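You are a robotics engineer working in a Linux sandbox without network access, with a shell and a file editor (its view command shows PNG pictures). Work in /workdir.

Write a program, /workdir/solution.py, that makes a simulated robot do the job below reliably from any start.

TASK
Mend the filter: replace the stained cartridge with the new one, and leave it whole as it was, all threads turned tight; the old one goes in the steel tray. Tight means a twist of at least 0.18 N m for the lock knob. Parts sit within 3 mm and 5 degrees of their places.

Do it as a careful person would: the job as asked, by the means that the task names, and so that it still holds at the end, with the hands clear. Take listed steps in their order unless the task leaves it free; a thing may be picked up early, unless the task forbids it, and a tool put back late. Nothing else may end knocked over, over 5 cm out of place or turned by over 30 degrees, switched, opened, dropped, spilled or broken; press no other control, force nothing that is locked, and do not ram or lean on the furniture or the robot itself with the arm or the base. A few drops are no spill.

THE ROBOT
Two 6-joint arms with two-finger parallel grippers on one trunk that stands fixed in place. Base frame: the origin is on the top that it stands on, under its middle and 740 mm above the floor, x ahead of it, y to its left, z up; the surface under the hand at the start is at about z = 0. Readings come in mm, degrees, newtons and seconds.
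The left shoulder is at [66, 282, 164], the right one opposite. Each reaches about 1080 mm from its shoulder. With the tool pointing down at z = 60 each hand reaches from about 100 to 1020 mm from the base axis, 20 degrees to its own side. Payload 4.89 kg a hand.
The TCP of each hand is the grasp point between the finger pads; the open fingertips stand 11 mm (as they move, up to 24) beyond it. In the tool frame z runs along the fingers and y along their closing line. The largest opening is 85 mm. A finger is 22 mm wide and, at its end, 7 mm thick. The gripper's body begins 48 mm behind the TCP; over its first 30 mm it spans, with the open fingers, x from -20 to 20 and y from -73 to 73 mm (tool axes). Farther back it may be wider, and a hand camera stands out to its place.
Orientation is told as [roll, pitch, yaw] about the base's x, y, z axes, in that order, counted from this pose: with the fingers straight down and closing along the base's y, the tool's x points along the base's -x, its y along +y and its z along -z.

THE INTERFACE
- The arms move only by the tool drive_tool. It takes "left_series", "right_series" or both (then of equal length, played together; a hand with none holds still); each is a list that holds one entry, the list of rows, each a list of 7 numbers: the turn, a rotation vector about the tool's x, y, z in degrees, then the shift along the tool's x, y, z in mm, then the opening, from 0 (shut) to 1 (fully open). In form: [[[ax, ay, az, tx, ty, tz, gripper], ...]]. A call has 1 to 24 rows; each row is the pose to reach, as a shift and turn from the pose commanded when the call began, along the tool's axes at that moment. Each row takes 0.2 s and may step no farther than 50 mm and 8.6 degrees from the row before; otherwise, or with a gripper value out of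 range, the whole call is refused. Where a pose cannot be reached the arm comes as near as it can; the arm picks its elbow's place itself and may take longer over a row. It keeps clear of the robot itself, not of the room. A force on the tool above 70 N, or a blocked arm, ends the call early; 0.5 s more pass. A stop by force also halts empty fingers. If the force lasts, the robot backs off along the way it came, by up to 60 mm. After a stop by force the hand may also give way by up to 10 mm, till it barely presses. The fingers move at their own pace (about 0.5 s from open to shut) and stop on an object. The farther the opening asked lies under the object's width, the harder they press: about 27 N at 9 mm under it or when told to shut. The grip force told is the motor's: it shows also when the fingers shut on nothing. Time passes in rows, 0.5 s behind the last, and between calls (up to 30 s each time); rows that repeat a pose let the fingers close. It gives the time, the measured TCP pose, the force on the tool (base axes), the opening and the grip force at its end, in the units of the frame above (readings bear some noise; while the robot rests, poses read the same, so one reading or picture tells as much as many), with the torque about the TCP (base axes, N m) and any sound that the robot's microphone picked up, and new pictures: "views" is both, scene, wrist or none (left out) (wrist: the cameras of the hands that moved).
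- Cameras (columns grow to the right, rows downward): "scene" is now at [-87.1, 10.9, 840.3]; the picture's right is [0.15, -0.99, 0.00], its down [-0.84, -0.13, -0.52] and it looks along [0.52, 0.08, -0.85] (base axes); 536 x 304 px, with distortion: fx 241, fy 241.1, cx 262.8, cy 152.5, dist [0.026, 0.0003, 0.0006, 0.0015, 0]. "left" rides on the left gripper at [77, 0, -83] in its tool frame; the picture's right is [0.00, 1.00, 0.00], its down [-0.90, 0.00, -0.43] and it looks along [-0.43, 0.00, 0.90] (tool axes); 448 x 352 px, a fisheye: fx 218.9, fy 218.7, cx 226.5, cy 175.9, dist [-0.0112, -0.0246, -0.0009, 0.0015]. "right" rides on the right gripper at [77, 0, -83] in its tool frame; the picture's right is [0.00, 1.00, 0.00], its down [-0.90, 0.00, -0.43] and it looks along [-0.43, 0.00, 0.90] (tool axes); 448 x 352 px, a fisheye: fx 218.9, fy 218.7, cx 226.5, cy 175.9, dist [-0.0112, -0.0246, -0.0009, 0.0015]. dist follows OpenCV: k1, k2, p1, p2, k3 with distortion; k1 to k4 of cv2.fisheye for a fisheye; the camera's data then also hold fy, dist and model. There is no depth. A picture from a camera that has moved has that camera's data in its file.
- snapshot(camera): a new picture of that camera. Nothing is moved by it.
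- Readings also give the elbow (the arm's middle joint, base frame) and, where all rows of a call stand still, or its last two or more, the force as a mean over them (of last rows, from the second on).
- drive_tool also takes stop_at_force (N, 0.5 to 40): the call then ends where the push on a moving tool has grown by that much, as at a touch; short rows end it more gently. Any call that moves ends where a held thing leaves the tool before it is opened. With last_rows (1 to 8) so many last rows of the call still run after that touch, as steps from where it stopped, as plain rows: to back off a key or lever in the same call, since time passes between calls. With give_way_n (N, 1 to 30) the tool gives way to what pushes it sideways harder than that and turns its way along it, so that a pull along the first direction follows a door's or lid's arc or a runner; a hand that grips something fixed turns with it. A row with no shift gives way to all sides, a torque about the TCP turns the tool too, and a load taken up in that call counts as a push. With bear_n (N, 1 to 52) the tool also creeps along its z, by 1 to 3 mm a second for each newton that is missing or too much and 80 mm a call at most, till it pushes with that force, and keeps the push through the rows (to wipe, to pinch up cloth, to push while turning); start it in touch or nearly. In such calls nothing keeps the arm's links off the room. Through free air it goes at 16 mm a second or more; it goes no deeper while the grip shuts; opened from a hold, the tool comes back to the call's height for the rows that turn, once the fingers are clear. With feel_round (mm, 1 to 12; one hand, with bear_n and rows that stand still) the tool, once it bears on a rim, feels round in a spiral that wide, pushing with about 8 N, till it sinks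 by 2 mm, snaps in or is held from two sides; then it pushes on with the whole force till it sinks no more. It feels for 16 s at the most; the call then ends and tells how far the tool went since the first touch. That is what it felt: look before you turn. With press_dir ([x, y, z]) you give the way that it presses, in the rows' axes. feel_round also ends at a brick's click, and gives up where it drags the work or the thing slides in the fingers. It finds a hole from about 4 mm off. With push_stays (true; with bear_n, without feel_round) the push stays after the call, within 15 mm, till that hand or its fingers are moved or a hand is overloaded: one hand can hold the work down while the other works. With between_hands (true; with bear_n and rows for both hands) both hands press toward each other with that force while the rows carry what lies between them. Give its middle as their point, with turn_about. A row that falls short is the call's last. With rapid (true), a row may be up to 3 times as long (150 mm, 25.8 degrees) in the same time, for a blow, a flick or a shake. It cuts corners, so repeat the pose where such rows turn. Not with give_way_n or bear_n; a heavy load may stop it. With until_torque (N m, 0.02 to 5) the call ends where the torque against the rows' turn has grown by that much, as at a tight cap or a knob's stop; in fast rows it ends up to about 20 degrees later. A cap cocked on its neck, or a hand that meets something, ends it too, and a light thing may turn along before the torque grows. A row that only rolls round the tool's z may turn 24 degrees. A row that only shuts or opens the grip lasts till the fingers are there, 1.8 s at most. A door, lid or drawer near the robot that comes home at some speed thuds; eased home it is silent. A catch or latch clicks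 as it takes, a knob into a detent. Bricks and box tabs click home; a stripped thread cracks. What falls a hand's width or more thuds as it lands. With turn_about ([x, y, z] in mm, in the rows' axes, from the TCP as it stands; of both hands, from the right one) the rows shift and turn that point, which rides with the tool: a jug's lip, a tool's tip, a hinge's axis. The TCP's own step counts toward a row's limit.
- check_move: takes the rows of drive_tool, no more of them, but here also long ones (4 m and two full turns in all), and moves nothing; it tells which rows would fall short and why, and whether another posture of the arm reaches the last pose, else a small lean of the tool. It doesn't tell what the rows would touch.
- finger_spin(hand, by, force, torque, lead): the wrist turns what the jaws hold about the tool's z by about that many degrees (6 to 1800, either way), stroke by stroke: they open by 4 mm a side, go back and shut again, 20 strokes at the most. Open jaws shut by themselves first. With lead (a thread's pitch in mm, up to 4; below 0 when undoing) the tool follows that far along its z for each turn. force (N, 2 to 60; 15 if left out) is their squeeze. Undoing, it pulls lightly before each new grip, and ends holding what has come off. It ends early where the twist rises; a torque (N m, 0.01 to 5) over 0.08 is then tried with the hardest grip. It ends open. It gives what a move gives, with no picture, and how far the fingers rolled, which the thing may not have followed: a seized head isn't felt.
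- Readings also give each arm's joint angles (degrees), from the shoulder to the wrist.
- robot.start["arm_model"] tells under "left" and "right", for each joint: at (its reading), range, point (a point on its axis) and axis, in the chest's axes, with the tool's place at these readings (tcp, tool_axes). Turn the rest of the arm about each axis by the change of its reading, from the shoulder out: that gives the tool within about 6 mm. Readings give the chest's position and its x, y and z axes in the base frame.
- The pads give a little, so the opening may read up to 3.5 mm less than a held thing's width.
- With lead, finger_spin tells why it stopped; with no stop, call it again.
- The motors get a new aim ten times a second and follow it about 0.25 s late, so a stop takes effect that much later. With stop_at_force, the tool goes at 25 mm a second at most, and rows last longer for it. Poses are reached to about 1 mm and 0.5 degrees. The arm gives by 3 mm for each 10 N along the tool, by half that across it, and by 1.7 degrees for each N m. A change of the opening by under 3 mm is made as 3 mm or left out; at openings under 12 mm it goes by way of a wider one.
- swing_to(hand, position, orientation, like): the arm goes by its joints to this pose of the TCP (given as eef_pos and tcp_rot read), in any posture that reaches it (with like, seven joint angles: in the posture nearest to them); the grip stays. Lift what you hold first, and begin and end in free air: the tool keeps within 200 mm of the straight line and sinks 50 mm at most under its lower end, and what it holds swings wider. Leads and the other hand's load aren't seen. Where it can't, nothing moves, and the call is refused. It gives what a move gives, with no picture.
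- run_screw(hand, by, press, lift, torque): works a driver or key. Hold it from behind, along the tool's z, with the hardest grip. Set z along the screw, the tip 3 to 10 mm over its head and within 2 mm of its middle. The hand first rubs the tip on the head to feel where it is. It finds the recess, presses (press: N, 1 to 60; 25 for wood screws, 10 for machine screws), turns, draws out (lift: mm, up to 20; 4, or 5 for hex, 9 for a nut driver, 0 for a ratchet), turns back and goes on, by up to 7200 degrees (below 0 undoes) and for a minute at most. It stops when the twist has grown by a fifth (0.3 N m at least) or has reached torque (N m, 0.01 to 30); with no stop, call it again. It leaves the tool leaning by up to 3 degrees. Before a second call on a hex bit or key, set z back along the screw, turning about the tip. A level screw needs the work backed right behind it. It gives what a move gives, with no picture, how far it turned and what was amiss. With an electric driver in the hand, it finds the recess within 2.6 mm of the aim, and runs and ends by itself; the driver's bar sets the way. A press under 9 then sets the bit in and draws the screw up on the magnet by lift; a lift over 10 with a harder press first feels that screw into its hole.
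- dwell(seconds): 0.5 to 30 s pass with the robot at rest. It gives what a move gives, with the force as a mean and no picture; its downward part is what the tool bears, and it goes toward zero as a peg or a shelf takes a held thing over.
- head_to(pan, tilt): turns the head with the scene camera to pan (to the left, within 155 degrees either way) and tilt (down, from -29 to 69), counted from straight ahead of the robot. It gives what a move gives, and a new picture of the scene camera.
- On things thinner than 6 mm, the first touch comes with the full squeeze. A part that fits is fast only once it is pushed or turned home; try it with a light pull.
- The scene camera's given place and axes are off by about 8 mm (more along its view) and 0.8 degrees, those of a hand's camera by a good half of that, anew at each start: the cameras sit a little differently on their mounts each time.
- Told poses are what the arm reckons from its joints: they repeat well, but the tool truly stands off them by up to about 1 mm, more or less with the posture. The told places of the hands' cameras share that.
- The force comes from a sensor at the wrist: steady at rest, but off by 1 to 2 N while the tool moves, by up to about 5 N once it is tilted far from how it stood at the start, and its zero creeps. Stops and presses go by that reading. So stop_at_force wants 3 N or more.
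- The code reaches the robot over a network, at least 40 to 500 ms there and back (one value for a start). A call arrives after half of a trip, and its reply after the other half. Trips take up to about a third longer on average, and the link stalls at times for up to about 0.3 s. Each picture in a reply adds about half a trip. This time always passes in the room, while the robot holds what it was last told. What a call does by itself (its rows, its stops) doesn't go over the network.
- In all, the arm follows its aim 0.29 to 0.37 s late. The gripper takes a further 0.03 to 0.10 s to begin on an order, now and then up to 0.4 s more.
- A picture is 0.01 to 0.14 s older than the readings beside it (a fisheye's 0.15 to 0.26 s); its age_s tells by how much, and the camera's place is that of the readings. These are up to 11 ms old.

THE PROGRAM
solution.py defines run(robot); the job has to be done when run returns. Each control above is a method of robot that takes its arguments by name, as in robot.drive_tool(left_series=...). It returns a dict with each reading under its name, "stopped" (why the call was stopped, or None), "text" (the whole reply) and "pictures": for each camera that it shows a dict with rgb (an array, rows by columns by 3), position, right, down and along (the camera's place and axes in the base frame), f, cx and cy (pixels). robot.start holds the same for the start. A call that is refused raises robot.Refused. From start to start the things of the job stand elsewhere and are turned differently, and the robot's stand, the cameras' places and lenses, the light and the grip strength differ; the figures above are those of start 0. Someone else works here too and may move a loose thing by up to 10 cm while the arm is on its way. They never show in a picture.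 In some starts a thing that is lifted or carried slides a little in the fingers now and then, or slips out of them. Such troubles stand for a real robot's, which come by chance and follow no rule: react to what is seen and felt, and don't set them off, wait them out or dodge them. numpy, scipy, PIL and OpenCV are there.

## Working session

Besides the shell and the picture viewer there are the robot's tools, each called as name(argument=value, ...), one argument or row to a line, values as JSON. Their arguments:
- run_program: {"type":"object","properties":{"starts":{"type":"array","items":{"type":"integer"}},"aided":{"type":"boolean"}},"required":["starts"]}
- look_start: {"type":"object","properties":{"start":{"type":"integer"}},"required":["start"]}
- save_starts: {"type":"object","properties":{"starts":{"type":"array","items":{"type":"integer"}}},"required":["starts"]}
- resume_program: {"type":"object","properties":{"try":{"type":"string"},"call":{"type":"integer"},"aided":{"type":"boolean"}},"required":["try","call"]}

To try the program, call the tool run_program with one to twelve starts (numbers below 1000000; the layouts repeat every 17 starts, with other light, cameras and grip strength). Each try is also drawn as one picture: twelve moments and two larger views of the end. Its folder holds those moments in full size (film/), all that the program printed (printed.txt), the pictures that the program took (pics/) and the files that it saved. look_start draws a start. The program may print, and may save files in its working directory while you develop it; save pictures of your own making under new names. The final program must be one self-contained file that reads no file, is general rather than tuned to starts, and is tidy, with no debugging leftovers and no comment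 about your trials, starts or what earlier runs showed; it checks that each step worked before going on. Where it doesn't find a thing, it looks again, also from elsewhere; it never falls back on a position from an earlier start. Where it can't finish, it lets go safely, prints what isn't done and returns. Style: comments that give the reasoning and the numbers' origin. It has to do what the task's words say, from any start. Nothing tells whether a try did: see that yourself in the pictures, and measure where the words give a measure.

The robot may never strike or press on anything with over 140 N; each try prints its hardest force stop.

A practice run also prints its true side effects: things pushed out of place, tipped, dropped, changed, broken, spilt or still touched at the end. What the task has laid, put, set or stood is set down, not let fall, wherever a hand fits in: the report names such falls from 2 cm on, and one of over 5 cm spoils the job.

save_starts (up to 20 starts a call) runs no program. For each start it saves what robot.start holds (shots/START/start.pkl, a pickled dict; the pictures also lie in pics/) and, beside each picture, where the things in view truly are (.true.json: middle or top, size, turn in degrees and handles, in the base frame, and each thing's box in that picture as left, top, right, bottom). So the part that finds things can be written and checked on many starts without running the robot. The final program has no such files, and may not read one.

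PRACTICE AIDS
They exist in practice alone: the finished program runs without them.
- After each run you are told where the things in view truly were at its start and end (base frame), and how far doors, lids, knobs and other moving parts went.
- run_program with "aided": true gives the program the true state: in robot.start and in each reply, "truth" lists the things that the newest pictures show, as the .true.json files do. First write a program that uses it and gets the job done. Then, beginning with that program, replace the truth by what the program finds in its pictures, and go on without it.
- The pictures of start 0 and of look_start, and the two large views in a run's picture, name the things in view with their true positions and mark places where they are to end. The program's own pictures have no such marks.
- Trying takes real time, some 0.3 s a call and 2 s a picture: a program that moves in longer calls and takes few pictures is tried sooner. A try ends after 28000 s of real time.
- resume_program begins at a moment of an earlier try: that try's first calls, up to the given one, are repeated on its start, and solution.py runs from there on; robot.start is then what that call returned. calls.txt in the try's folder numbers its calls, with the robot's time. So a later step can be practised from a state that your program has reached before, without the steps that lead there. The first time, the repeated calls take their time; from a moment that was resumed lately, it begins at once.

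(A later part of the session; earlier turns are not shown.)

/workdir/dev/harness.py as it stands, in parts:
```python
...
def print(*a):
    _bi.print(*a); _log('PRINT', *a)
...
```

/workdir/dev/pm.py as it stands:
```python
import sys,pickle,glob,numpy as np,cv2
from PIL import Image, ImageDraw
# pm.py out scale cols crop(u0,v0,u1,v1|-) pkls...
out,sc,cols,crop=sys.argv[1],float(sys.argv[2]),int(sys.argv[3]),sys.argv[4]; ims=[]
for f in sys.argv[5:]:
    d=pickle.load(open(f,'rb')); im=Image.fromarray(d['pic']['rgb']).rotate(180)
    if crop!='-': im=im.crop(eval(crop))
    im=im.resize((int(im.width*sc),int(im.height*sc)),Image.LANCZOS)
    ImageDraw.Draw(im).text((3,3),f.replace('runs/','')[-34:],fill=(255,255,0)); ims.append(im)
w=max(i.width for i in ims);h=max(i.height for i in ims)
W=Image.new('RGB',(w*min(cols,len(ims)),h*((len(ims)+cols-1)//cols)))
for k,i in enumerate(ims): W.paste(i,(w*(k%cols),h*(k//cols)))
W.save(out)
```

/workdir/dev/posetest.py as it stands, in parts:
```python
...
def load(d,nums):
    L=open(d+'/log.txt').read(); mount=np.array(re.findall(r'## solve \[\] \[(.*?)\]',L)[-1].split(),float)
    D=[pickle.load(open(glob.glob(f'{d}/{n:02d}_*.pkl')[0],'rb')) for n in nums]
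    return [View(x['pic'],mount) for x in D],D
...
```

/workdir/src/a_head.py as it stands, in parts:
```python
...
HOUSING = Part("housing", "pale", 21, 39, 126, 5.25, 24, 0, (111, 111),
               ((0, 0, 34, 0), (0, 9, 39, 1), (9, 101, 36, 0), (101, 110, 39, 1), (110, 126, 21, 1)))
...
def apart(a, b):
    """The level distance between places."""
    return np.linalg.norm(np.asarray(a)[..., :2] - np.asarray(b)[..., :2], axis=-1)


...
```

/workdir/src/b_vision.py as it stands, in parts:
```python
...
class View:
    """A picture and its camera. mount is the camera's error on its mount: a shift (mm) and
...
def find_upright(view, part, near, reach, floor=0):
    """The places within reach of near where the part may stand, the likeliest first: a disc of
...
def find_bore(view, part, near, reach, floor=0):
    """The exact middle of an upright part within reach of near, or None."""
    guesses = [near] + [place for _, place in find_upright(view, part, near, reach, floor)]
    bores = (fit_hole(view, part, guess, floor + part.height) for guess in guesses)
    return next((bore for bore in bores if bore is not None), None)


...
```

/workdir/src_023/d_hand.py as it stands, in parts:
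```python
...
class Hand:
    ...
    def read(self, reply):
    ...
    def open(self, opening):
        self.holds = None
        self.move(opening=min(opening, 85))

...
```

run_program(
  starts=[0,1,2,4,5,8,11,12],
  aided=true,
)

```text
start 0: the program ran to its end; ended at 351 s after 162 calls; force stops 0; side effects: none; picture: runs/024_start0/film.png
truly, at the start (base frame, mm): new cartridge middle [388.0, -69.0, 38.0], turned 160.0 degrees; filter housing middle [355.0, 70.0, 87.0], turned -90.0 degrees; lock knob middle [355.0, 70.0, 159.0], turned -90.0 degrees; stained cartridge middle [355.0, 70.0, 70.0], turned -90.0 degrees; filter scrap top [415.0, 242.0, 4.0], turned -86.0 degrees; leaflet middle [600.0, 51.0, 133.0], turned -89.0 degrees; steel tray middle [415.0, 242.0, 14.0], turned -86.0 degrees; enamel dish middle [415.0, -305.0, 25.0], turned -90.0 degrees
truly, at the end (base frame, mm): new cartridge middle [388.0, -69.0, 38.0], turned 160.0 degrees; filter housing middle [343.0, 75.0, 118.0], turned -110.0 degrees; sealing collar middle [355.0, 70.0, 116.0], turned -90.0 degrees; lock knob middle [265.0, -50.0, 9.0], turned -106.0 degrees; stained cartridge middle [355.0, 70.0, 70.0], turned -87.0 degrees; filter scrap top [415.0, 242.0, 4.0], turned -86.0 degrees; steel tray middle [415.0, 242.0, 14.0], turned -86.0 degrees; leaflet middle [601.0, 51.0, 133.0], turned -89.0 degrees; leaflet middle [614.0, -520.0, 133.0], turned -90.0 degrees; enamel dish middle [415.0, -305.0, 25.0], turned -90.0 degrees; press frame middle [395.0, -520.0, 62.0], turned -90.0 degrees; cup peg middle [320.0, 600.0, 48.0], turned 90.0 degrees; cup peg middle [385.0, 600.0, 48.0], turned 90.0 degrees; cup divider middle [200.0,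 585.0, 47.0], turned -90.0 degrees; cucumber piece middle [306.0, -305.0, 21.0], turned -90.0 degrees
Trying again: the housing slipped out of the fingers.
  found housing [377. 176.  39.] [0.3 1.  0. ] TRUE [343.0, 75.0, 118.0] tilt 19
Stopped: no way to grip the fallen housing is clear. Not done: take off the housing; check the camera on the housing; take off the sealing collar; put the stained cartridge in the steel tray; put in the new cartridge; press on the sealing collar; put on the housing; screw the lock knob tight.

start 1: the program ran to its end; ended at 515 s after 216 calls; force stops 0; side effects: none; picture: runs/024_start1/film.png
truly, at the start (base frame, mm): new cartridge middle [207.0, 19.0, 38.0], turned 9.0 degrees; filter housing middle [355.0, 70.0, 87.0], turned -90.0 degrees; lock knob middle [355.0, 70.0, 159.0], turned -90.0 degrees; stained cartridge middle [355.0, 70.0, 70.0], turned -90.0 degrees; filter scrap top [339.0, 294.0, 4.0], turned -83.0 degrees; leaflet middle [569.0, 208.0, 133.0], turned -93.0 degrees; steel tray middle [339.0, 294.0, 14.0], turned -83.0 degrees
truly, at the end (base frame, mm): new cartridge middle [207.0, 19.0, 38.0], turned 9.0 degrees; filter housing middle [342.0, 75.0, 118.0], turned -99.0 degrees; sealing collar middle [355.0, 70.0, 116.0], turned -90.0 degrees; lock knob middle [296.0, -54.0, 9.0], turned -89.0 degrees; stained cartridge middle [356.0, 70.0, 70.0], turned -95.0 degrees; filter scrap top [339.0, 294.0, 4.0], turned -83.0 degrees; enamel dish middle [415.0, -305.0, 25.0], turned -90.0 degrees; leaflet middle [614.0, -520.0, 133.0], turned -90.0 degrees; cucumber piece middle [306.0, -305.0, 21.0], turned -90.0 degrees; cucumber piece middle [244.0, -305.0, 21.0],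 turned -90.0 degrees; bamboo board middle [275.0, -305.0, 5.0], turned -90.0 degrees; press frame middle [395.0, -520.0, 62.0], turned -90.0 degrees
Trying again: the lock knob slipped out of the fingers.
  found lock knob [296. -54.   9.] None TRUE [296.0, -54.0, 9.0] tilt 0
Trying again: the housing slipped out of the fingers.
Stopped: the left arm didn't get to its aim (out of reach). Not done: take off the housing; check the camera on the housing; take off the sealing collar; put the stained cartridge in the steel tray; put in the new cartridge; press on the sealing collar; put on the housing; screw the lock knob tight.

start 2: the program ran to its end; ended at 358 s after 177 calls; force stops 0; side effects: filter old was dropped, not set down; picture: runs/024_start2/film.png
truly, at the start (base frame, mm): new cartridge middle [379.0, -68.0, 38.0], turned -26.0 degrees; filter housing middle [355.0, 70.0, 87.0], turned -90.0 degrees; lock knob middle [355.0, 70.0, 159.0], turned -90.0 degrees; stained cartridge middle [355.0, 70.0, 70.0], turned -90.0 degrees; filter scrap top [409.0, 236.0, 4.0], turned -94.0 degrees; leaflet middle [596.0, 151.0, 133.0], turned -89.0 degrees; steel tray middle [409.0, 236.0, 14.0], turned -94.0 degrees; enamel dish middle [415.0, -305.0, 25.0], turned -90.0 degrees
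truly, at the end (base frame, mm): new cartridge middle [379.0, -68.0, 38.0], turned -26.0 degrees; filter housing middle [205.0, 154.0, 63.0], turned -90.0 degrees; sealing collar middle [284.0, -140.0, 9.0], turned -90.0 degrees; lock knob middle [249.0, -40.0, 9.0], turned -109.0 degrees; stained cartridge middle [355.0, 70.0, 70.0], turned -92.0 degrees; filter scrap top [409.0, 236.0, 4.0], turned -94.0 degrees; cup peg middle [320.0, 600.0, 48.0], turned 90.0 degrees; cup peg middle [385.0, 600.0, 48.0], turned 90.0 degrees; cup divider middle [200.0, 585.0, 47.0], turned -90.0 degrees; cup peg middle [320.0, 675.0, 48.0], turned 90.0 degrees; cup peg middle [385.0, 675.0, 48.0], turned 90.0 degrees; chopstick cup middle [230.0, 670.0, 40.0], turned -90.0 degrees; leaflet middle [614.0, -520.0, 133.0], turned -90.0 degrees; scourer dish middle [130.0, 675.0, 14.0], turned 90.0 degrees; steel tray middle [409.0, 236.0, 14.0], turned -94.0 degrees; enamel dish middle [415.0, -305.0, 25.0], turned -90.0 degrees
Trying again: the housing slipped out of the fingers.
  found housing [205. 154.  63.] None TRUE [205.0, 154.0, 63.0] tilt 0
Trying again: the stained cartridge slipped out of the fingers.
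  found stained cartridge [278. 532.  27.] [1. 0. 0.] TRUE [355.0, 70.0, 70.0] tilt 0
Stopped: no way to grip the fallen stained cartridge is clear. Not done: put the stained cartridge in the steel tray; put in the new cartridge; press on the sealing collar; put on the housing; screw the lock knob tight.

start 4: the program ran to its end; ended at 389 s after 192 calls; force stops 0; side effects: none; picture: runs/024_start4/film.png
truly, at the start (base frame, mm): new cartridge middle [383.0, -87.0, 38.0], turned 68.0 degrees; filter housing middle [355.0, 70.0, 87.0], turned -90.0 degrees; lock knob middle [355.0, 70.0, 159.0], turned -90.0 degrees; stained cartridge middle [355.0, 70.0, 70.0], turned -90.0 degrees; filter scrap top [283.0, 219.0, 4.0], turned -94.0 degrees; cup peg middle [385.0, 600.0, 48.0], turned 90.0 degrees; cup peg middle [320.0, 600.0, 48.0], turned 90.0 degrees; leaflet middle [606.0, 92.0, 133.0], turned -88.0 degrees
truly, at the end (base frame, mm): new cartridge middle [494.0, -59.0, 27.0], turned 0.0 degrees; filter housing middle [280.0, -145.0, 63.0], turned -90.0 degrees; sealing collar middle [419.0, 200.0, 9.0], turned -90.0 degrees; lock knob middle [249.0, -40.0, 9.0], turned -112.0 degrees; stained cartridge middle [282.0, 223.0, 42.0], turned -90.0 degrees; filter scrap top [283.0, 219.0, 4.0], turned -94.0 degrees; leaflet middle [606.0, 92.0, 133.0], turned -88.0 degrees; enamel dish middle [415.0, -305.0, 25.0], turned -90.0 degrees; cucumber piece middle [306.0, -305.0, 21.0], turned -90.0 degrees; bamboo board middle [275.0, -305.0, 5.0], turned -90.0 degrees; cucumber piece middle [244.0, -305.0, 21.0], turned -90.0 degrees; steel tray middle [283.0, 219.0, 14.0], turned -94.0 degrees; leaflet middle [614.0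, -520.0, 133.0], turned -90.0 degrees; press frame middle [395.0, -520.0, 62.0], turned -90.0 degrees; yoke bar middle [260.0, -520.0, 8.0], turned -90.0 degrees
Trying again: the new cartridge slipped out of the fingers.
  found new cartridge [495. -57.  27.] [-0.  1.  0.] TRUE [494.0, -59.0, 27.0] tilt 90
Stopped: no way to grip the fallen new cartridge is clear. Not done: put in the new cartridge; press on the sealing collar; put on the housing; screw the lock knob tight.

start 5: the program ran to its end; ended at 404 s after 272 calls; force stops 0; side effects: filter old was dropped, not set down; picture: runs/024_start5/film.png
truly, at the start (base frame, mm): new cartridge middle [218.0, 384.0, 38.0], turned -166.0 degrees; filter housing middle [305.0, 520.0, 87.0], turned -90.0 degrees; lock knob middle [305.0, 520.0, 159.0], turned -90.0 degrees; stained cartridge middle [305.0, 520.0, 70.0], turned -90.0 degrees; filter scrap top [227.0, 688.0, 4.0], turned -106.0 degrees; leaflet middle [528.0, 583.0, 133.0], turned -81.0 degrees; leaflet middle [564.0, -70.0, 133.0], turned -90.0 degrees; enamel dish middle [365.0, 145.0, 25.0], turned -90.0 degrees; press frame middle [345.0, -70.0, 62.0], turned -90.0 degrees; cucumber piece middle [256.0, 145.0, 21.0], turned -90.0 degrees
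truly, at the end (base frame, mm): new cartridge middle [349.0, 345.0, 38.0], turned 164.0 degrees; filter housing middle [309.0, 850.0, 63.0], turned -90.0 degrees; sealing collar middle [90.0, 800.0, 9.0], turned -30.0 degrees; lock knob middle [306.0, 615.0, 9.0], turned -36.0 degrees; stained cartridge middle [136.0, 604.0, 27.0], turned 111.0 degrees; filter scrap top [228.0, 691.0, 4.0], turned -107.0 degrees; cup divider middle [150.0, 1035.0, 47.0], turned -90.0 degrees; cup peg middle [270.0, 1050.0, 48.0], turned 90.0 degrees; chopstick cup middle [180.0, 1120.0, 40.0], turned -90.0 degrees; cup peg middle [335.0, 1050.0, 48.0], turned 90.0 degrees; cup peg middle [270.0, 1125.0, 48.0], turned 90.0 degrees; scourer dish middle [80.0, 1125.0, 14.0], turned 90.0 degrees; steel tray middle [228.0, 691.0, 14.0], turned -107.0 degrees; leaflet middle [564.0, -70.0, 133.0], turned -90.0 degrees; enamel dish middle [365.0, 145.0, 25.0], turned -90.0 degrees; press frame middle [345.0, -70.0, 62.0], turned -90.0 degrees
Trying again: the lock knob slipped out of the fingers.
  found lock knob [306. 616.   9.] None TRUE [306.0, 615.0, 9.0] tilt 0
Trying again: the stained cartridge slipped out of the fingers.
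  found stained cartridge [101. 994.  27.] [-0.4  0.9  0. ] TRUE [136.0, 604.0, 27.0] tilt 90
Stopped: no way to grip the fallen stained cartridge is clear. Not done: put the stained cartridge in the steel tray; put in the new cartridge; press on the sealing collar; put on the housing; screw the lock knob tight.

start 8: the program ran to its end; ended at 167 s after 98 calls; force stops 0; side effects: filter nut on the floor; picture: runs/024_start8/film.png
truly, at the start (base frame, mm): new cartridge middle [409.0, -83.0, 38.0], turned -59.0 degrees; filter housing middle [355.0, 70.0, 87.0], turned -90.0 degrees; lock knob middle [355.0, 70.0, 159.0], turned -90.0 degrees; stained cartridge middle [355.0, 70.0, 70.0], turned -90.0 degrees; filter scrap top [349.0, 300.0, 4.0], turned -120.0 degrees; leaflet middle [570.0, 103.0, 133.0], turned -92.0 degrees; steel tray middle [349.0, 300.0, 14.0], turned -120.0 degrees; cup peg middle [385.0, 600.0, 48.0], turned 90.0 degrees; enamel dish middle [415.0, -305.0, 25.0], turned -90.0 degrees; cup peg middle [320.0, 600.0, 48.0], turned 90.0 degrees
truly, at the end (base frame, mm): new cartridge middle [409.0, -83.0, 38.0], turned -59.0 degrees; filter housing middle [355.0, 70.0, 87.0], turned -90.0 degrees; lock knob middle [-718.0, 512.0, -724.0], turned 117.0 degrees; stained cartridge middle [355.0, 70.0, 70.0], turned -90.0 degrees; filter scrap top [349.0, 300.0, 4.0], turned -120.0 degrees; leaflet middle [614.0, -520.0, 133.0], turned -90.0 degrees; cucumber piece middle [244.0, -305.0, 21.0], turned -90.0 degrees; cucumber piece middle [306.0, -305.0, 21.0], turned -90.0 degrees; bamboo board middle [275.0, -305.0, 5.0], turned -90.0 degrees; leaflet middle [570.0, 103.0, 133.0], turned -92.0 degrees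; enamel dish middle [415.0, -305.0, 25.0], turned -90.0 degrees; press frame middle [395.0, -520.0, 62.0], turned -90.0 degrees; steel tray middle [349.0, 300.0, 14.0], turned -120.0 degrees
Trying again: the lock knob slipped out of the fingers.
  found lock knob [ 232. -274.   16.] [-0.1 -1.   0. ] TRUE [-718.0, 512.0, -724.0] tilt 90
Stopped: no way to grip the fallen lock knob is clear. Not done: take off the lock knob; take off the housing; check the camera on the housing; take off the sealing collar; put the stained cartridge in the steel tray; put in the new cartridge; press on the sealing collar; put on the housing; screw the lock knob tight.

start 11: the program ran to its end; ended at 260 s after 124 calls; force stops 0; side effects: none; picture: runs/024_start11/film.png
truly, at the start (base frame, mm): new cartridge middle [260.0, -134.0, 38.0], turned 174.0 degrees; filter housing middle [355.0, 70.0, 87.0], turned -90.0 degrees; lock knob middle [355.0, 70.0, 159.0], turned -90.0 degrees; stained cartridge middle [355.0, 70.0, 70.0], turned -90.0 degrees; filter scrap top [348.0, 296.0, 4.0], turned -106.0 degrees; steel tray middle [348.0, 296.0, 14.0], turned -106.0 degrees; cup peg middle [385.0, 600.0, 48.0], turned 90.0 degrees; leaflet middle [604.0, 29.0, 133.0], turned -95.0 degrees; cup peg middle [320.0, 600.0, 48.0], turned 90.0 degrees
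truly, at the end (base frame, mm): new cartridge middle [260.0, -134.0, 38.0], turned 174.0 degrees; filter housing middle [362.0, 58.0, 118.0], turned -128.0 degrees; sealing collar middle [355.0, 70.0, 116.0], turned -90.0 degrees; lock knob middle [379.0, -100.0, 9.0], turned -136.0 degrees; stained cartridge middle [355.0, 71.0, 70.0], turned -90.0 degrees; filter scrap top [348.0, 296.0, 4.0], turned -106.0 degrees; steel tray middle [348.0, 296.0, 14.0], turned -106.0 degrees; leaflet middle [604.0, 29.0, 133.0], turned -95.0 degrees; press frame middle [395.0, -520.0, 62.0], turned -90.0 degrees; leaflet middle [614.0, -520.0, 133.0], turned -90.0 degrees; enamel dish middle [415.0, -305.0, 25.0], turned -90.0 degrees; cucumber piece middle [306.0, -305.0, 21.0], turned -90.0 degrees; cucumber piece middle [244.0, -305.0, 21.0], turned -90.0 degrees; cup peg middle [320.0, 600.0, 48.0], turned 90.0 degrees; yoke bar middle [260.0, -520.0, 8.0], turned -90.0 degrees; cup peg middle [385.0, 600.0, 48.0], turned 90.0 degrees
Trying again: the housing slipped out of the fingers.
  found housing [344. 260.  39.] [-1.   0.2  0. ] TRUE [362.0, 58.0, 118.0] tilt 20
Stopped: no way to grip the fallen housing is clear. Not done: take off the housing; check the camera on the housing; take off the sealing collar; put the stained cartridge in the steel tray; put in the new cartridge; press on the sealing collar; put on the housing; screw the lock knob tight.

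start 12: the program ran to its end; ended at 334 s after 169 calls; force stops 0; side effects: none; picture: runs/024_start12/film.png
truly, at the start (base frame, mm): new cartridge middle [279.0, -79.0, 38.0], turned 43.0 degrees; filter housing middle [355.0, 70.0, 87.0], turned -90.0 degrees; lock knob middle [355.0, 70.0, 159.0], turned -90.0 degrees; stained cartridge middle [355.0, 70.0, 70.0], turned -90.0 degrees; filter scrap top [263.0, 280.0, 4.0], turned -75.0 degrees; leaflet middle [572.0, 24.0, 133.0], turned -99.0 degrees
truly, at the end (base frame, mm): new cartridge middle [279.0, -79.0, 38.0], turned 43.0 degrees; filter housing middle [500.0, 375.0, 63.0], turned -90.0 degrees; sealing collar middle [355.0, 70.0, 116.0], turned -89.0 degrees; lock knob middle [224.0, 119.0, 9.0], turned -109.0 degrees; stained cartridge middle [355.0, 70.0, 70.0], turned -90.0 degrees; filter scrap top [263.0, 280.0, 4.0], turned -75.0 degrees; leaflet middle [572.0, 24.0, 133.0], turned -99.0 degrees; steel tray middle [263.0, 280.0, 14.0], turned -75.0 degrees; leaflet middle [614.0, -520.0, 133.0], turned -90.0 degrees; enamel dish middle [415.0, -305.0, 25.0], turned -90.0 degrees; press frame middle [395.0, -520.0, 62.0], turned -90.0 degrees; cucumber piece middle [306.0, -305.0, 21.0], turned -90.0 degrees
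Trying again: the housing isn't standing where it was.
  found housing [500. 375.  63.] None TRUE [500.0, 375.0, 63.0] tilt 0
Trying again: the sealing collar slipped out of the fingers.
  found sealing collar [363.  20.  17.] [ 0.1 -1.  -0.3] TRUE [355.0, 70.0, 116.0] tilt 0
Stopped: no way to grip the fallen sealing collar is clear. Not done: take off the sealing collar; put the stained cartridge in the steel tray; put in the new cartridge; press on the sealing collar; put on the housing; screw the lock knob tight.
```

```bash
cd /workdir && for s in 0 1 2 4 5 8 11 12; do echo "== $s"; awk '/^DROP/{p=1} p' runs/024_start$s/log.txt | grep -E "^DROP|find_lying|## search|## feel_for|on_its_head|PRINT" | cut -c1-190; done; tail -12 runs/024_start1/log.txt | cut -c1-250
```

```text
== 0
DROP housing remove/park/set_down/travel 1 4
PRINT Trying again: the housing slipped out of the fingers.
   # find_lying [[] housing <25>] -> [0.30 [248.63 117.69  39.  ] [ 0.99 -0.15  0.  ]]
   # find_lying [[] housing <278>] -> [0.46 [392.41 159.99  39.  ] [-0.06  1.    0.  ]]
   # find_lying [[] housing <25>] -> [0.31 [404.97 149.93  39.  ] [-0.66 -0.75  0.  ]]
   # find_lying [[] housing <25>] -> [0.24 [567.51 212.18  39.  ] [-0.43 -0.9   0.  ]]
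   # find_lying [[] housing <785>] -> [0.70 [325.75 229.73  39.  ] [0.99 0.1  0.  ]]
   # find_lying [[] housing <25>] -> [0.41 [377.25 176.08  39.  ] [0.26 0.97 0.  ]]
   ## search [housing [205.  154.7 314.6]] TRUE [343.0, 75.0, 118.0] tilt 19 [[377.25 176.08  39.  ] [0.26 0.97 0.  ]]
PRINT   found housing [377. 176.  39.] [0.3 1.  0. ] TRUE [343.0, 75.0, 118.0] tilt 19
PRINT Stopped: no way to grip the fallen housing is clear. Not done: take off the housing; check the camera on the housing; take off the sealing collar; put the stained cartridge in the stee
== 1
DROP housing remove/park/set_down/travel 1 4
PRINT Trying again: the housing slipped out of the fingers.
   # find_lying [[] housing <25>] -> [0.35 [334.95 314.26  39.  ] [-0.97 -0.26  0.  ]]
   # find_lying [[] housing <399>] -> [0.61 [314.88 353.68  39.  ] [-0.23 -0.97  0.  ]]
   # find_lying [[] housing <25>] -> [0.38 [336.54 314.67  39.  ] [-0.96 -0.29  0.  ]]
   # find_lying [[] housing <538>] -> [0.52 [337.17 308.68  39.  ] [-0.89 -0.46  0.  ]]
   # find_lying [[] housing <25>] -> [0.36 [336.74 297.36  39.  ] [-1.    0.03  0.  ]]
   # find_lying [[] housing <619>] -> [0.57 [308.88 291.01  39.  ] [ 0.05 -1.    0.  ]]
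   # find_lying [[] housing <25>] -> [0.36 [334.85 307.86  39.  ] [-0.9  -0.43  0.  ]]
   # find_lying [[] housing <25>] -> [0.34 [445.48  29.91  39.  ] [-0.7   0.72  0.  ]]
   # find_lying [[] housing <659>] -> [0.51 [ 444.73 -285.2    39.  ] [-0.94 -0.33  0.  ]]
   # find_lying [[] housing <25>] -> [0.31 [ 453.6 -275.8   39. ] [0.9  0.44 0.  ]]
PRINT Stopped: the left arm didn't get to its aim (out of reach). Not done: take off the housing; check the camera on the housing; take off the sealing collar; put the stained cartridge in t
== 2
DROP stained cartridge discard/set_down/travel 0 4
PRINT Trying again: the stained cartridge slipped out of the fingers.
   # find_lying [[] stained cartridge <25>] -> [0.52 [277.55 532.04  27.  ] [1. 0. 0.]]
   ## search [stained cartridge [404.7 237.3 269.5]] TRUE [355.0, 70.0, 70.0] tilt 0 [[277.55 532.04  27.  ] [1. 0. 0.]]
PRINT   found stained cartridge [278. 532.  27.] [1. 0. 0.] TRUE [355.0, 70.0, 70.0] tilt 0
PRINT Stopped: no way to grip the fallen stained cartridge is clear. Not done: put the stained cartridge in the steel tray; put in the new cartridge; press on the sealing collar; put on the 
== 4
DROP new cartridge install/hold_over_rod/travel 0 4
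PRINT Trying again: the new cartridge slipped out of the fingers.
   ## feel_for [new cartridge] nan None
   # find_lying [[] new cartridge <423>] -> [0.62 [491.18 -58.73  27.  ] [0.04 1.   0.  ]]
   # find_lying [[] new cartridge <25>] -> [0.77 [494.51 -57.25  27.  ] [-0.03  1.    0.  ]]
   ## search [new cartridge [354.8  69.5 268.3]] TRUE [494.0, -59.0, 27.0] tilt 90 [[494.51 -57.25  27.  ] [-0.03  1.    0.  ]]
PRINT   found new cartridge [495. -57.  27.] [-0.  1.  0.] TRUE [494.0, -59.0, 27.0] tilt 90
PRINT Stopped: no way to grip the fallen new cartridge is clear. Not done: put in the new cartridge; press on the sealing collar; put on the housing; screw the lock knob tight.
== 5
DROP lock knob remove/park/set_down/travel 6 21
PRINT Trying again: the lock knob slipped out of the fingers.
   ## search [lock knob [309.1 829.6 207.6]] TRUE [306.0, 615.0, 9.0] tilt 0 [[306.39 615.67   9.  ] None]
PRINT   found lock knob [306. 616.   9.] None TRUE [306.0, 615.0, 9.0] tilt 0
   ## on_its_head [lock knob]  False
DROP stained cartridge discard/set_down/travel 2 5
PRINT Trying again: the stained cartridge slipped out of the fingers.
   # find_lying [[] stained cartridge <25>] -> [0.45 [101.37 994.5   27.  ] [-0.41  0.91  0.  ]]
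   ## search [stained cartridge [223.6 691.  268.5]] TRUE [136.0, 604.0, 27.0] tilt 90 [[101.37 994.5   27.  ] [-0.41  0.91  0.  ]]
PRINT   found stained cartridge [101. 994.  27.] [-0.4  0.9  0. ] TRUE [136.0, 604.0, 27.0] tilt 90
PRINT Stopped: no way to grip the fallen stained cartridge is clear. Not done: put the stained cartridge in the steel tray; put in the new cartridge; press on the sealing collar; put on the 
== 8
DROP lock knob remove/park/set_down/travel 6 17
PRINT Trying again: the lock knob slipped out of the fingers.
   # find_lying [[] lock knob <25>] -> [0.60 [ 231.56 -274.1    16.5 ] [-0.1  -0.99  0.  ]]
   ## search [lock knob [265.3 -49.7 207.5]] TRUE [-718.0, 512.0, -724.0] tilt 90 [[ 231.56 -274.1    16.5 ] [-0.1  -0.99  0.  ]]
PRINT   found lock knob [ 232. -274.   16.] [-0.1 -1.   0. ] TRUE [-718.0, 512.0, -724.0] tilt 90
PRINT Stopped: no way to grip the fallen lock knob is clear. Not done: take off the lock knob; take off the housing; check the camera on the housing; take off the sealing collar; put the sta
== 11
DROP housing remove/park/set_down/travel 1 4
PRINT Trying again: the housing slipped out of the fingers.
   # find_lying [[] housing <25>] -> [0.52 [344.42 259.56  39.  ] [-0.98  0.2   0.  ]]
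   ## search [housing [204.7 154.8 314.6]] TRUE [362.0, 58.0, 118.0] tilt 20 [[344.42 259.56  39.  ] [-0.98  0.2   0.  ]]
PRINT   found housing [344. 260.  39.] [-1.   0.2  0. ] TRUE [362.0, 58.0, 118.0] tilt 20
PRINT Stopped: no way to grip the fallen housing is clear. Not done: take off the housing; check the camera on the housing; take off the sealing collar; put the stained cartridge in the stee
== 12
DROP sealing collar remove/park/set_down/travel 0 4
PRINT Trying again: the sealing collar slipped out of the fingers.
   # find_lying [[] sealing collar <328>] -> [0.74 [362.95  19.02  16.82] [ 0.07 -0.96 -0.26]]
   # find_lying [[] sealing collar <25>] -> [0.74 [362.93  19.59  16.82] [ 0.08 -0.96 -0.26]]
   ## search [sealing collar [408.4 204.2 210.9]] TRUE [355.0, 70.0, 116.0] tilt 0 [[362.93  19.59  16.82] [ 0.08 -0.96 -0.26]]
PRINT   found sealing collar [363.  20.  17.] [ 0.1 -1.  -0.3] TRUE [355.0, 70.0, 116.0] tilt 0
PRINT Stopped: no way to grip the fallen sealing collar is clear. Not done: take off the sealing collar; put the stained cartridge in the steel tray; put in the new cartridge; press on the s
 209 recover/stand_up/_search/search/close_views/travel t=500.9 p=[407.4, -8.1, 240.6] r=[-0.1, -0.1, -90.1] F=[-0.3, -0.3, -0.2] M=-0.02 w=85.2   
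 210 recover/stand_up/_search/search/close_views/travel t=503.9 p=[445.1, -285.1, 239.5] r=[-0.1, 0.1, -119.9] F=[-0.7, -0.5, 0.7] M=0.0 w=85.2   
 211 recover/stand_up/_search/search/close_views/lower t=507.4 p=[444.9, -284.4, 171.4] r=[-0.1, 0.1, -119.9] F=[-0.2, -0.8, 0.7] M=-0.01 w=85.2   
 212 recover/stand_up/_search/search/close_views/look/picture t=509.2 p=[445.2, -285.6, 171.7] r=[0.0, 0.1, -119.9] F=[-0.3, -0.6, 0.1] M=-0.01 w=85.2   
   PIC 35__up-_search-search-close_views new:[207, 19, 38] filter:[342, 75, 118]/tilt20 lock:[296, -54, 9] stained:[356, 70, 70]
   # find_upright [housing [ 444.73 -285.2 ] 20 0] -> []
   # fit_hole [housing [ 444.73 -285.2 ] 126] -> None
   # find_lying [[] housing <25>] -> [0.31 [ 453.6 -275.8   39. ] [0.9  0.44 0.  ]]
 213 recover/stand_up/_search/search/look_from/travel t=512.6 p=[444.4, -284.8, 359.3] r=[0.2, -0.1, -119.9] F=[-0.1, -1.0, 0.4] M=0.0 w=85.2   
PRINT Stopped: the left arm didn't get to its aim (out of reach). Not done: take off the housing; check the camera on the housing; take off the sealing collar; put the stained cartridge in the steel tray; put in the new cartridge; press on the sealin
 214 let_go/open t=513.5 p=[444.4, -284.7, 359.2] r=[0.1, -0.1, -119.9] F=[0.0, -1.0, 0.4] M=0.0 w=85.2   
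 215 let_go t=514.5 p=[444.4, -284.7, 359.3] r=[0.1, -0.1, -119.9] F=[-0.3, -0.9, 0.3] M=0.01 w=85.2   
```

```bash
cd /workdir && grep -B1 "PRINT.*slipped" runs/01[6-9]*/log.txt runs/02[0-3]*/log.txt | grep -v PRINT | cut -c1-200; ls runs/024_start0/*.pkl | tail -8; ls runs/024_start4/*.pkl | tail -6
```

```text
runs/016_start0/log.txt-  91 remove/park/set_down/travel t=166.1 p=[194.7, 69.9, 207.6] r=[-0.2, -0.3, 3.0] F=[-0.1, -0.4, 0.6] M=0.0 w=0.0 stopped in row 16 (left hand): the held thing left the tool;
--
runs/016_start0/log.txt- 117 remove/park/set_down/lower t=206.6 p=[193.1, 70.3, 206.1] r=[-0.1, -0.2, 3.0] F=[-0.7, -0.6, 0.5] M=0.01 w=0.0 stopped in row 1 (left hand): the held thing left the tool; 
--
runs/018_start0/log.txt- 123 remove/park/set_down/lower t=243.5 p=[189.2, -140.2, 72.0] r=[0.1, 0.1, 3.0] F=[-0.7, -0.5, 1.2] M=0.01 w=0.0 stopped in row 15 (left hand): the held thing left the tool; 
--
runs/020_start9/log.txt- 101 remove/park/set_down/lower t=198.4 p=[344.0, 330.4, 262.9] r=[-0.2, 0.0, 3.1] F=[-0.3, -0.6, 0.0] M=0.02 w=0.0 stopped in row 6 (left hand): the held thing left the tool; 
--
runs/020_start9/log.txt- 145 remove/park/set_down/lower t=279.9 p=[328.9, -138.9, 193.0] r=[-0.1, 0.1, 3.2] F=[-0.4, -0.5, 0.2] M=0.01 w=0.0 stopped in row 3 (left hand): the held thing left the tool;
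--
runs/021_start10/log.txt- 104 remove/park/set_down/lower t=230.4 p=[204.9, -145.8, 151.0] r=[0.1, -0.1, 2.9] F=[-0.6, 0.1, 0.4] M=0.01 w=0.0 stopped in row 18 (left hand): the held thing left the tool
--
runs/021_start10/log.txt- 122 remove/get/pick t=266.5 p=[203.8, -145.6, 313.9] r=[0.1, -0.3, 2.9] F=[-0.3, 0.6, -0.2] M=-0.02 w=0.0 stopped in row 5 (left hand): the held thing left the tool; the comm
--
runs/022_start15/log.txt- 254 quarter_turn/touch/lower t=619.4 p=[341.2, 383.8, 63.7] r=[0.7, 60.3, -104.3] F=[-2.4, 0.7, 9.1] M=-0.03 w=39.2 stopped in row 22 (left hand): the held thing left the too
--
runs/022_start7/log.txt- 166 quarter_turn/touch/lower t=323.1 p=[232.6, 827.0, 156.1] r=[-0.3, 59.9, -60.3] F=[-4.5, 1.8, 2.0] M=-0.27 w=0.0 stopped in row 6 (left hand): the held thing left the tool;
runs/024_start0/17__up-_search-search-close_views.pkl
runs/024_start0/18__up-_search-search-close_views.pkl
runs/024_start0/19_ecover-stand_up-_search-search.pkl
runs/024_start0/20__up-_search-search-close_views.pkl
runs/024_start0/21__up-_search-search-close_views.pkl
runs/024_start0/22__up-_search-search-close_views.pkl
runs/024_start0/23__up-_search-search-close_views.pkl
runs/024_start0/24__up-_search-search-close_views.pkl
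runs/024_start4/22_discard.pkl
runs/024_start4/23_install-pick-locate.pkl
runs/024_start4/24_install-pick-close_in-approach.pkl
runs/024_start4/25_install-pick-close_in.pkl
runs/024_start4/26_ecover-stand_up-_search-search.pkl
runs/024_start4/27__up-_search-search-close_views.pkl
```

```bash
cd /workdir && python dev/pm.py /tmp/a.png 1.1 4 - runs/024_start0/14_*.pkl runs/024_start0/22_*.pkl runs/024_start4/2[67]_*.pkl $(ls runs/024_start5/*search.pkl | tail -1) $(ls runs/024_start5/*close_views.pkl | tail -1) $(ls runs/024_start11/*search.pkl | tail -1) $(ls runs/024_start11/*close_views.pkl | tail -1)
```

```text
(no output)
```

View /tmp/a.png

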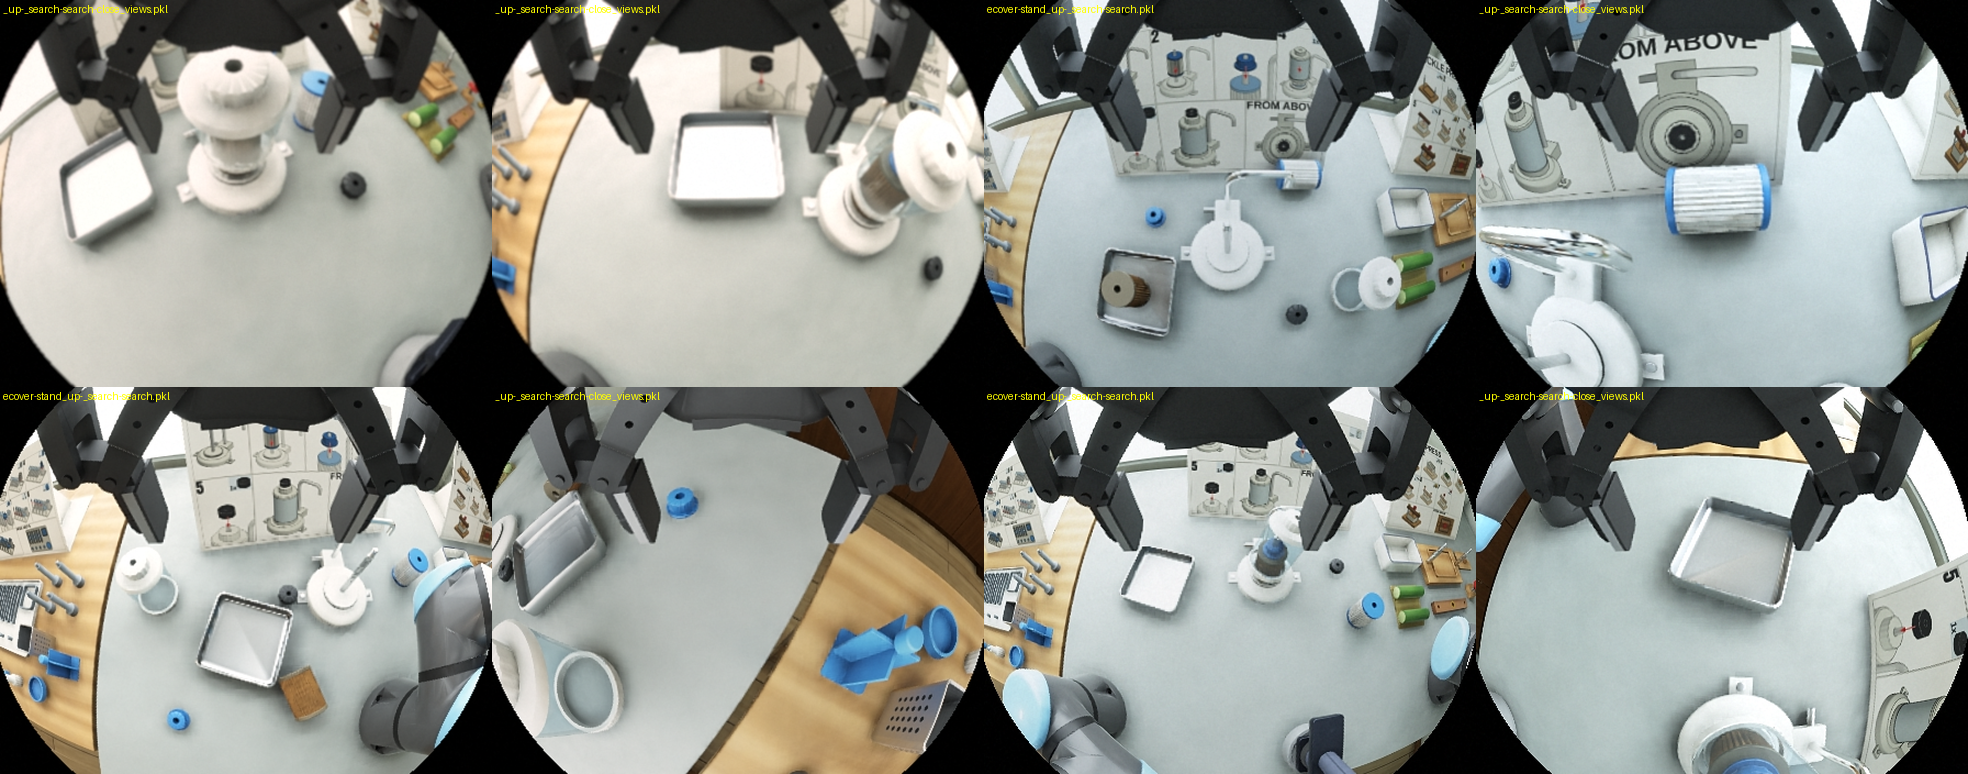

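```bash
cd /workdir && cat > dev/hang.py <<'EOF'
import pickle,glob,numpy as np,re,sys
exec(''.join(open(f'/workdir/src/{n}.py').read() for n in ['a_head','b_vision']))
np.set_printoptions(precision=1,suppress=True)
for d in ('runs/024_start0','runs/024_start1','runs/024_start11'):
    L=open(d+'/log.txt').read(); mount=np.array(re.findall(r'## solve \[\] \[(.*?)\]',L)[-1].split(),float)
    for f in sorted(glob.glob(d+'/*search*.pkl')):
        x=pickle.load(open(f,'rb')); T=[t for t in x['truth'] if t['name']=='filter housing']
        if not T or not T[0]['tilt']: continue
        v=View(x['pic'],mount); ax=np.array([355,70.])
        if apart(x['p'],ax)>200: continue
        print(f[9:24],x['p'],x['rot'][2],T[0]['centre'],[(round(s,2),p) for s,p in find_upright(v,HOUSING,ax,50,51)], find_bore(v,HOUSING,ax,50,51))
EOF
python dev/hang.py; python - <<'EOF'
import pickle,glob
x=pickle.load(open(glob.glob('/workdir/runs/024_start0/14_*.pkl')[0],'rb'))
print([t for t in x['truth'] if 'housing' in t['name']])
EOF
```

```text
start0/13_ecove [204.7 154.8 365.7] 0.2 [343.0, 75.0, 118.0] [(0.56, array([321.5,  84.5]))] [322.1  85. ]
start0/14__up-_ [285.1 100.7 171.4] -27.0 [343.0, 75.0, 118.0] [(0.28, array([315.5,  87.5]))] None
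start0/15__up-_ [285.2 101.  171.4] 122.8 [343.0, 75.0, 118.0] [(0.74, array([324.5,  81.5])), (0.26, array([317. ,  42.5]))] None
start0/16__up-_ [392.8 159.7 171.4] 33.2 [343.0, 75.0, 118.0] [] None
start0/17__up-_ [392.5 159.9 170.8] 92.9 [343.0, 75.0, 118.0] [(0.45, array([330.5,  87.5]))] None
start0/18__up-_ [392.6 159.7 171.4] -87.0 [343.0, 75.0, 118.0] [] None
start0/22__up-_ [325.8 229.6 171.2] 3.1 [343.0, 75.0, 118.0] [] None
start0/23__up-_ [326.4 229.6 171. ] 92.9 [343.0, 75.0, 118.0] [] None
start0/24__up-_ [325.7 230.  171.2] -87.0 [343.0, 75.0, 118.0] [] None
start1/16_ecove [204.9 144.4 365.8] -0.1 [342.0, 75.0, 118.0] [(0.62, array([323. ,  81.5]))] [322.2  81.7]
start1/27_ecove [475.   70.7 389.8] -0.2 [342.0, 75.0, 118.0] [(0.64, array([320. ,  81.5])), (0.39, array([356., 110.])), (0.3, array([378.5, 110. ])), (0.29, array([357.5,  27.5]))] [319.6  80.1]
start1/32__up-_ [408.   -9.  171.1] -30.2 [342.0, 75.0, 118.0] [(0.26, array([345.5,  38. ]))] None
start1/33__up-_ [407.7  -8.7 171.1] 89.8 [342.0, 75.0, 118.0] [(0.32, array([399.5,  50. ]))] None
start1/34__up-_ [407.4  -8.2 171.2] -90.1 [342.0, 75.0, 118.0] [(0.64, array([372.5,  32. ]))] None
start11/13_ecov [204.7 154.8 366. ] -0.1 [362.0, 58.0, 118.0] [] None
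start11/14__up- [325.1 209.5 170.9] 2.9 [362.0, 58.0, 118.0] [] None
start11/15__up- [325.5 209.3 170.8] 92.9 [362.0, 58.0, 118.0] [] None
[{'name': 'filter housing', 'centre': [343.0, 75.0, 118.0], 'size': [78.0, 78.0, 126.0], 'yaw': -110.0, 'tilt': 19, 'foot_top_z': [45.0, 192.0]}]
```

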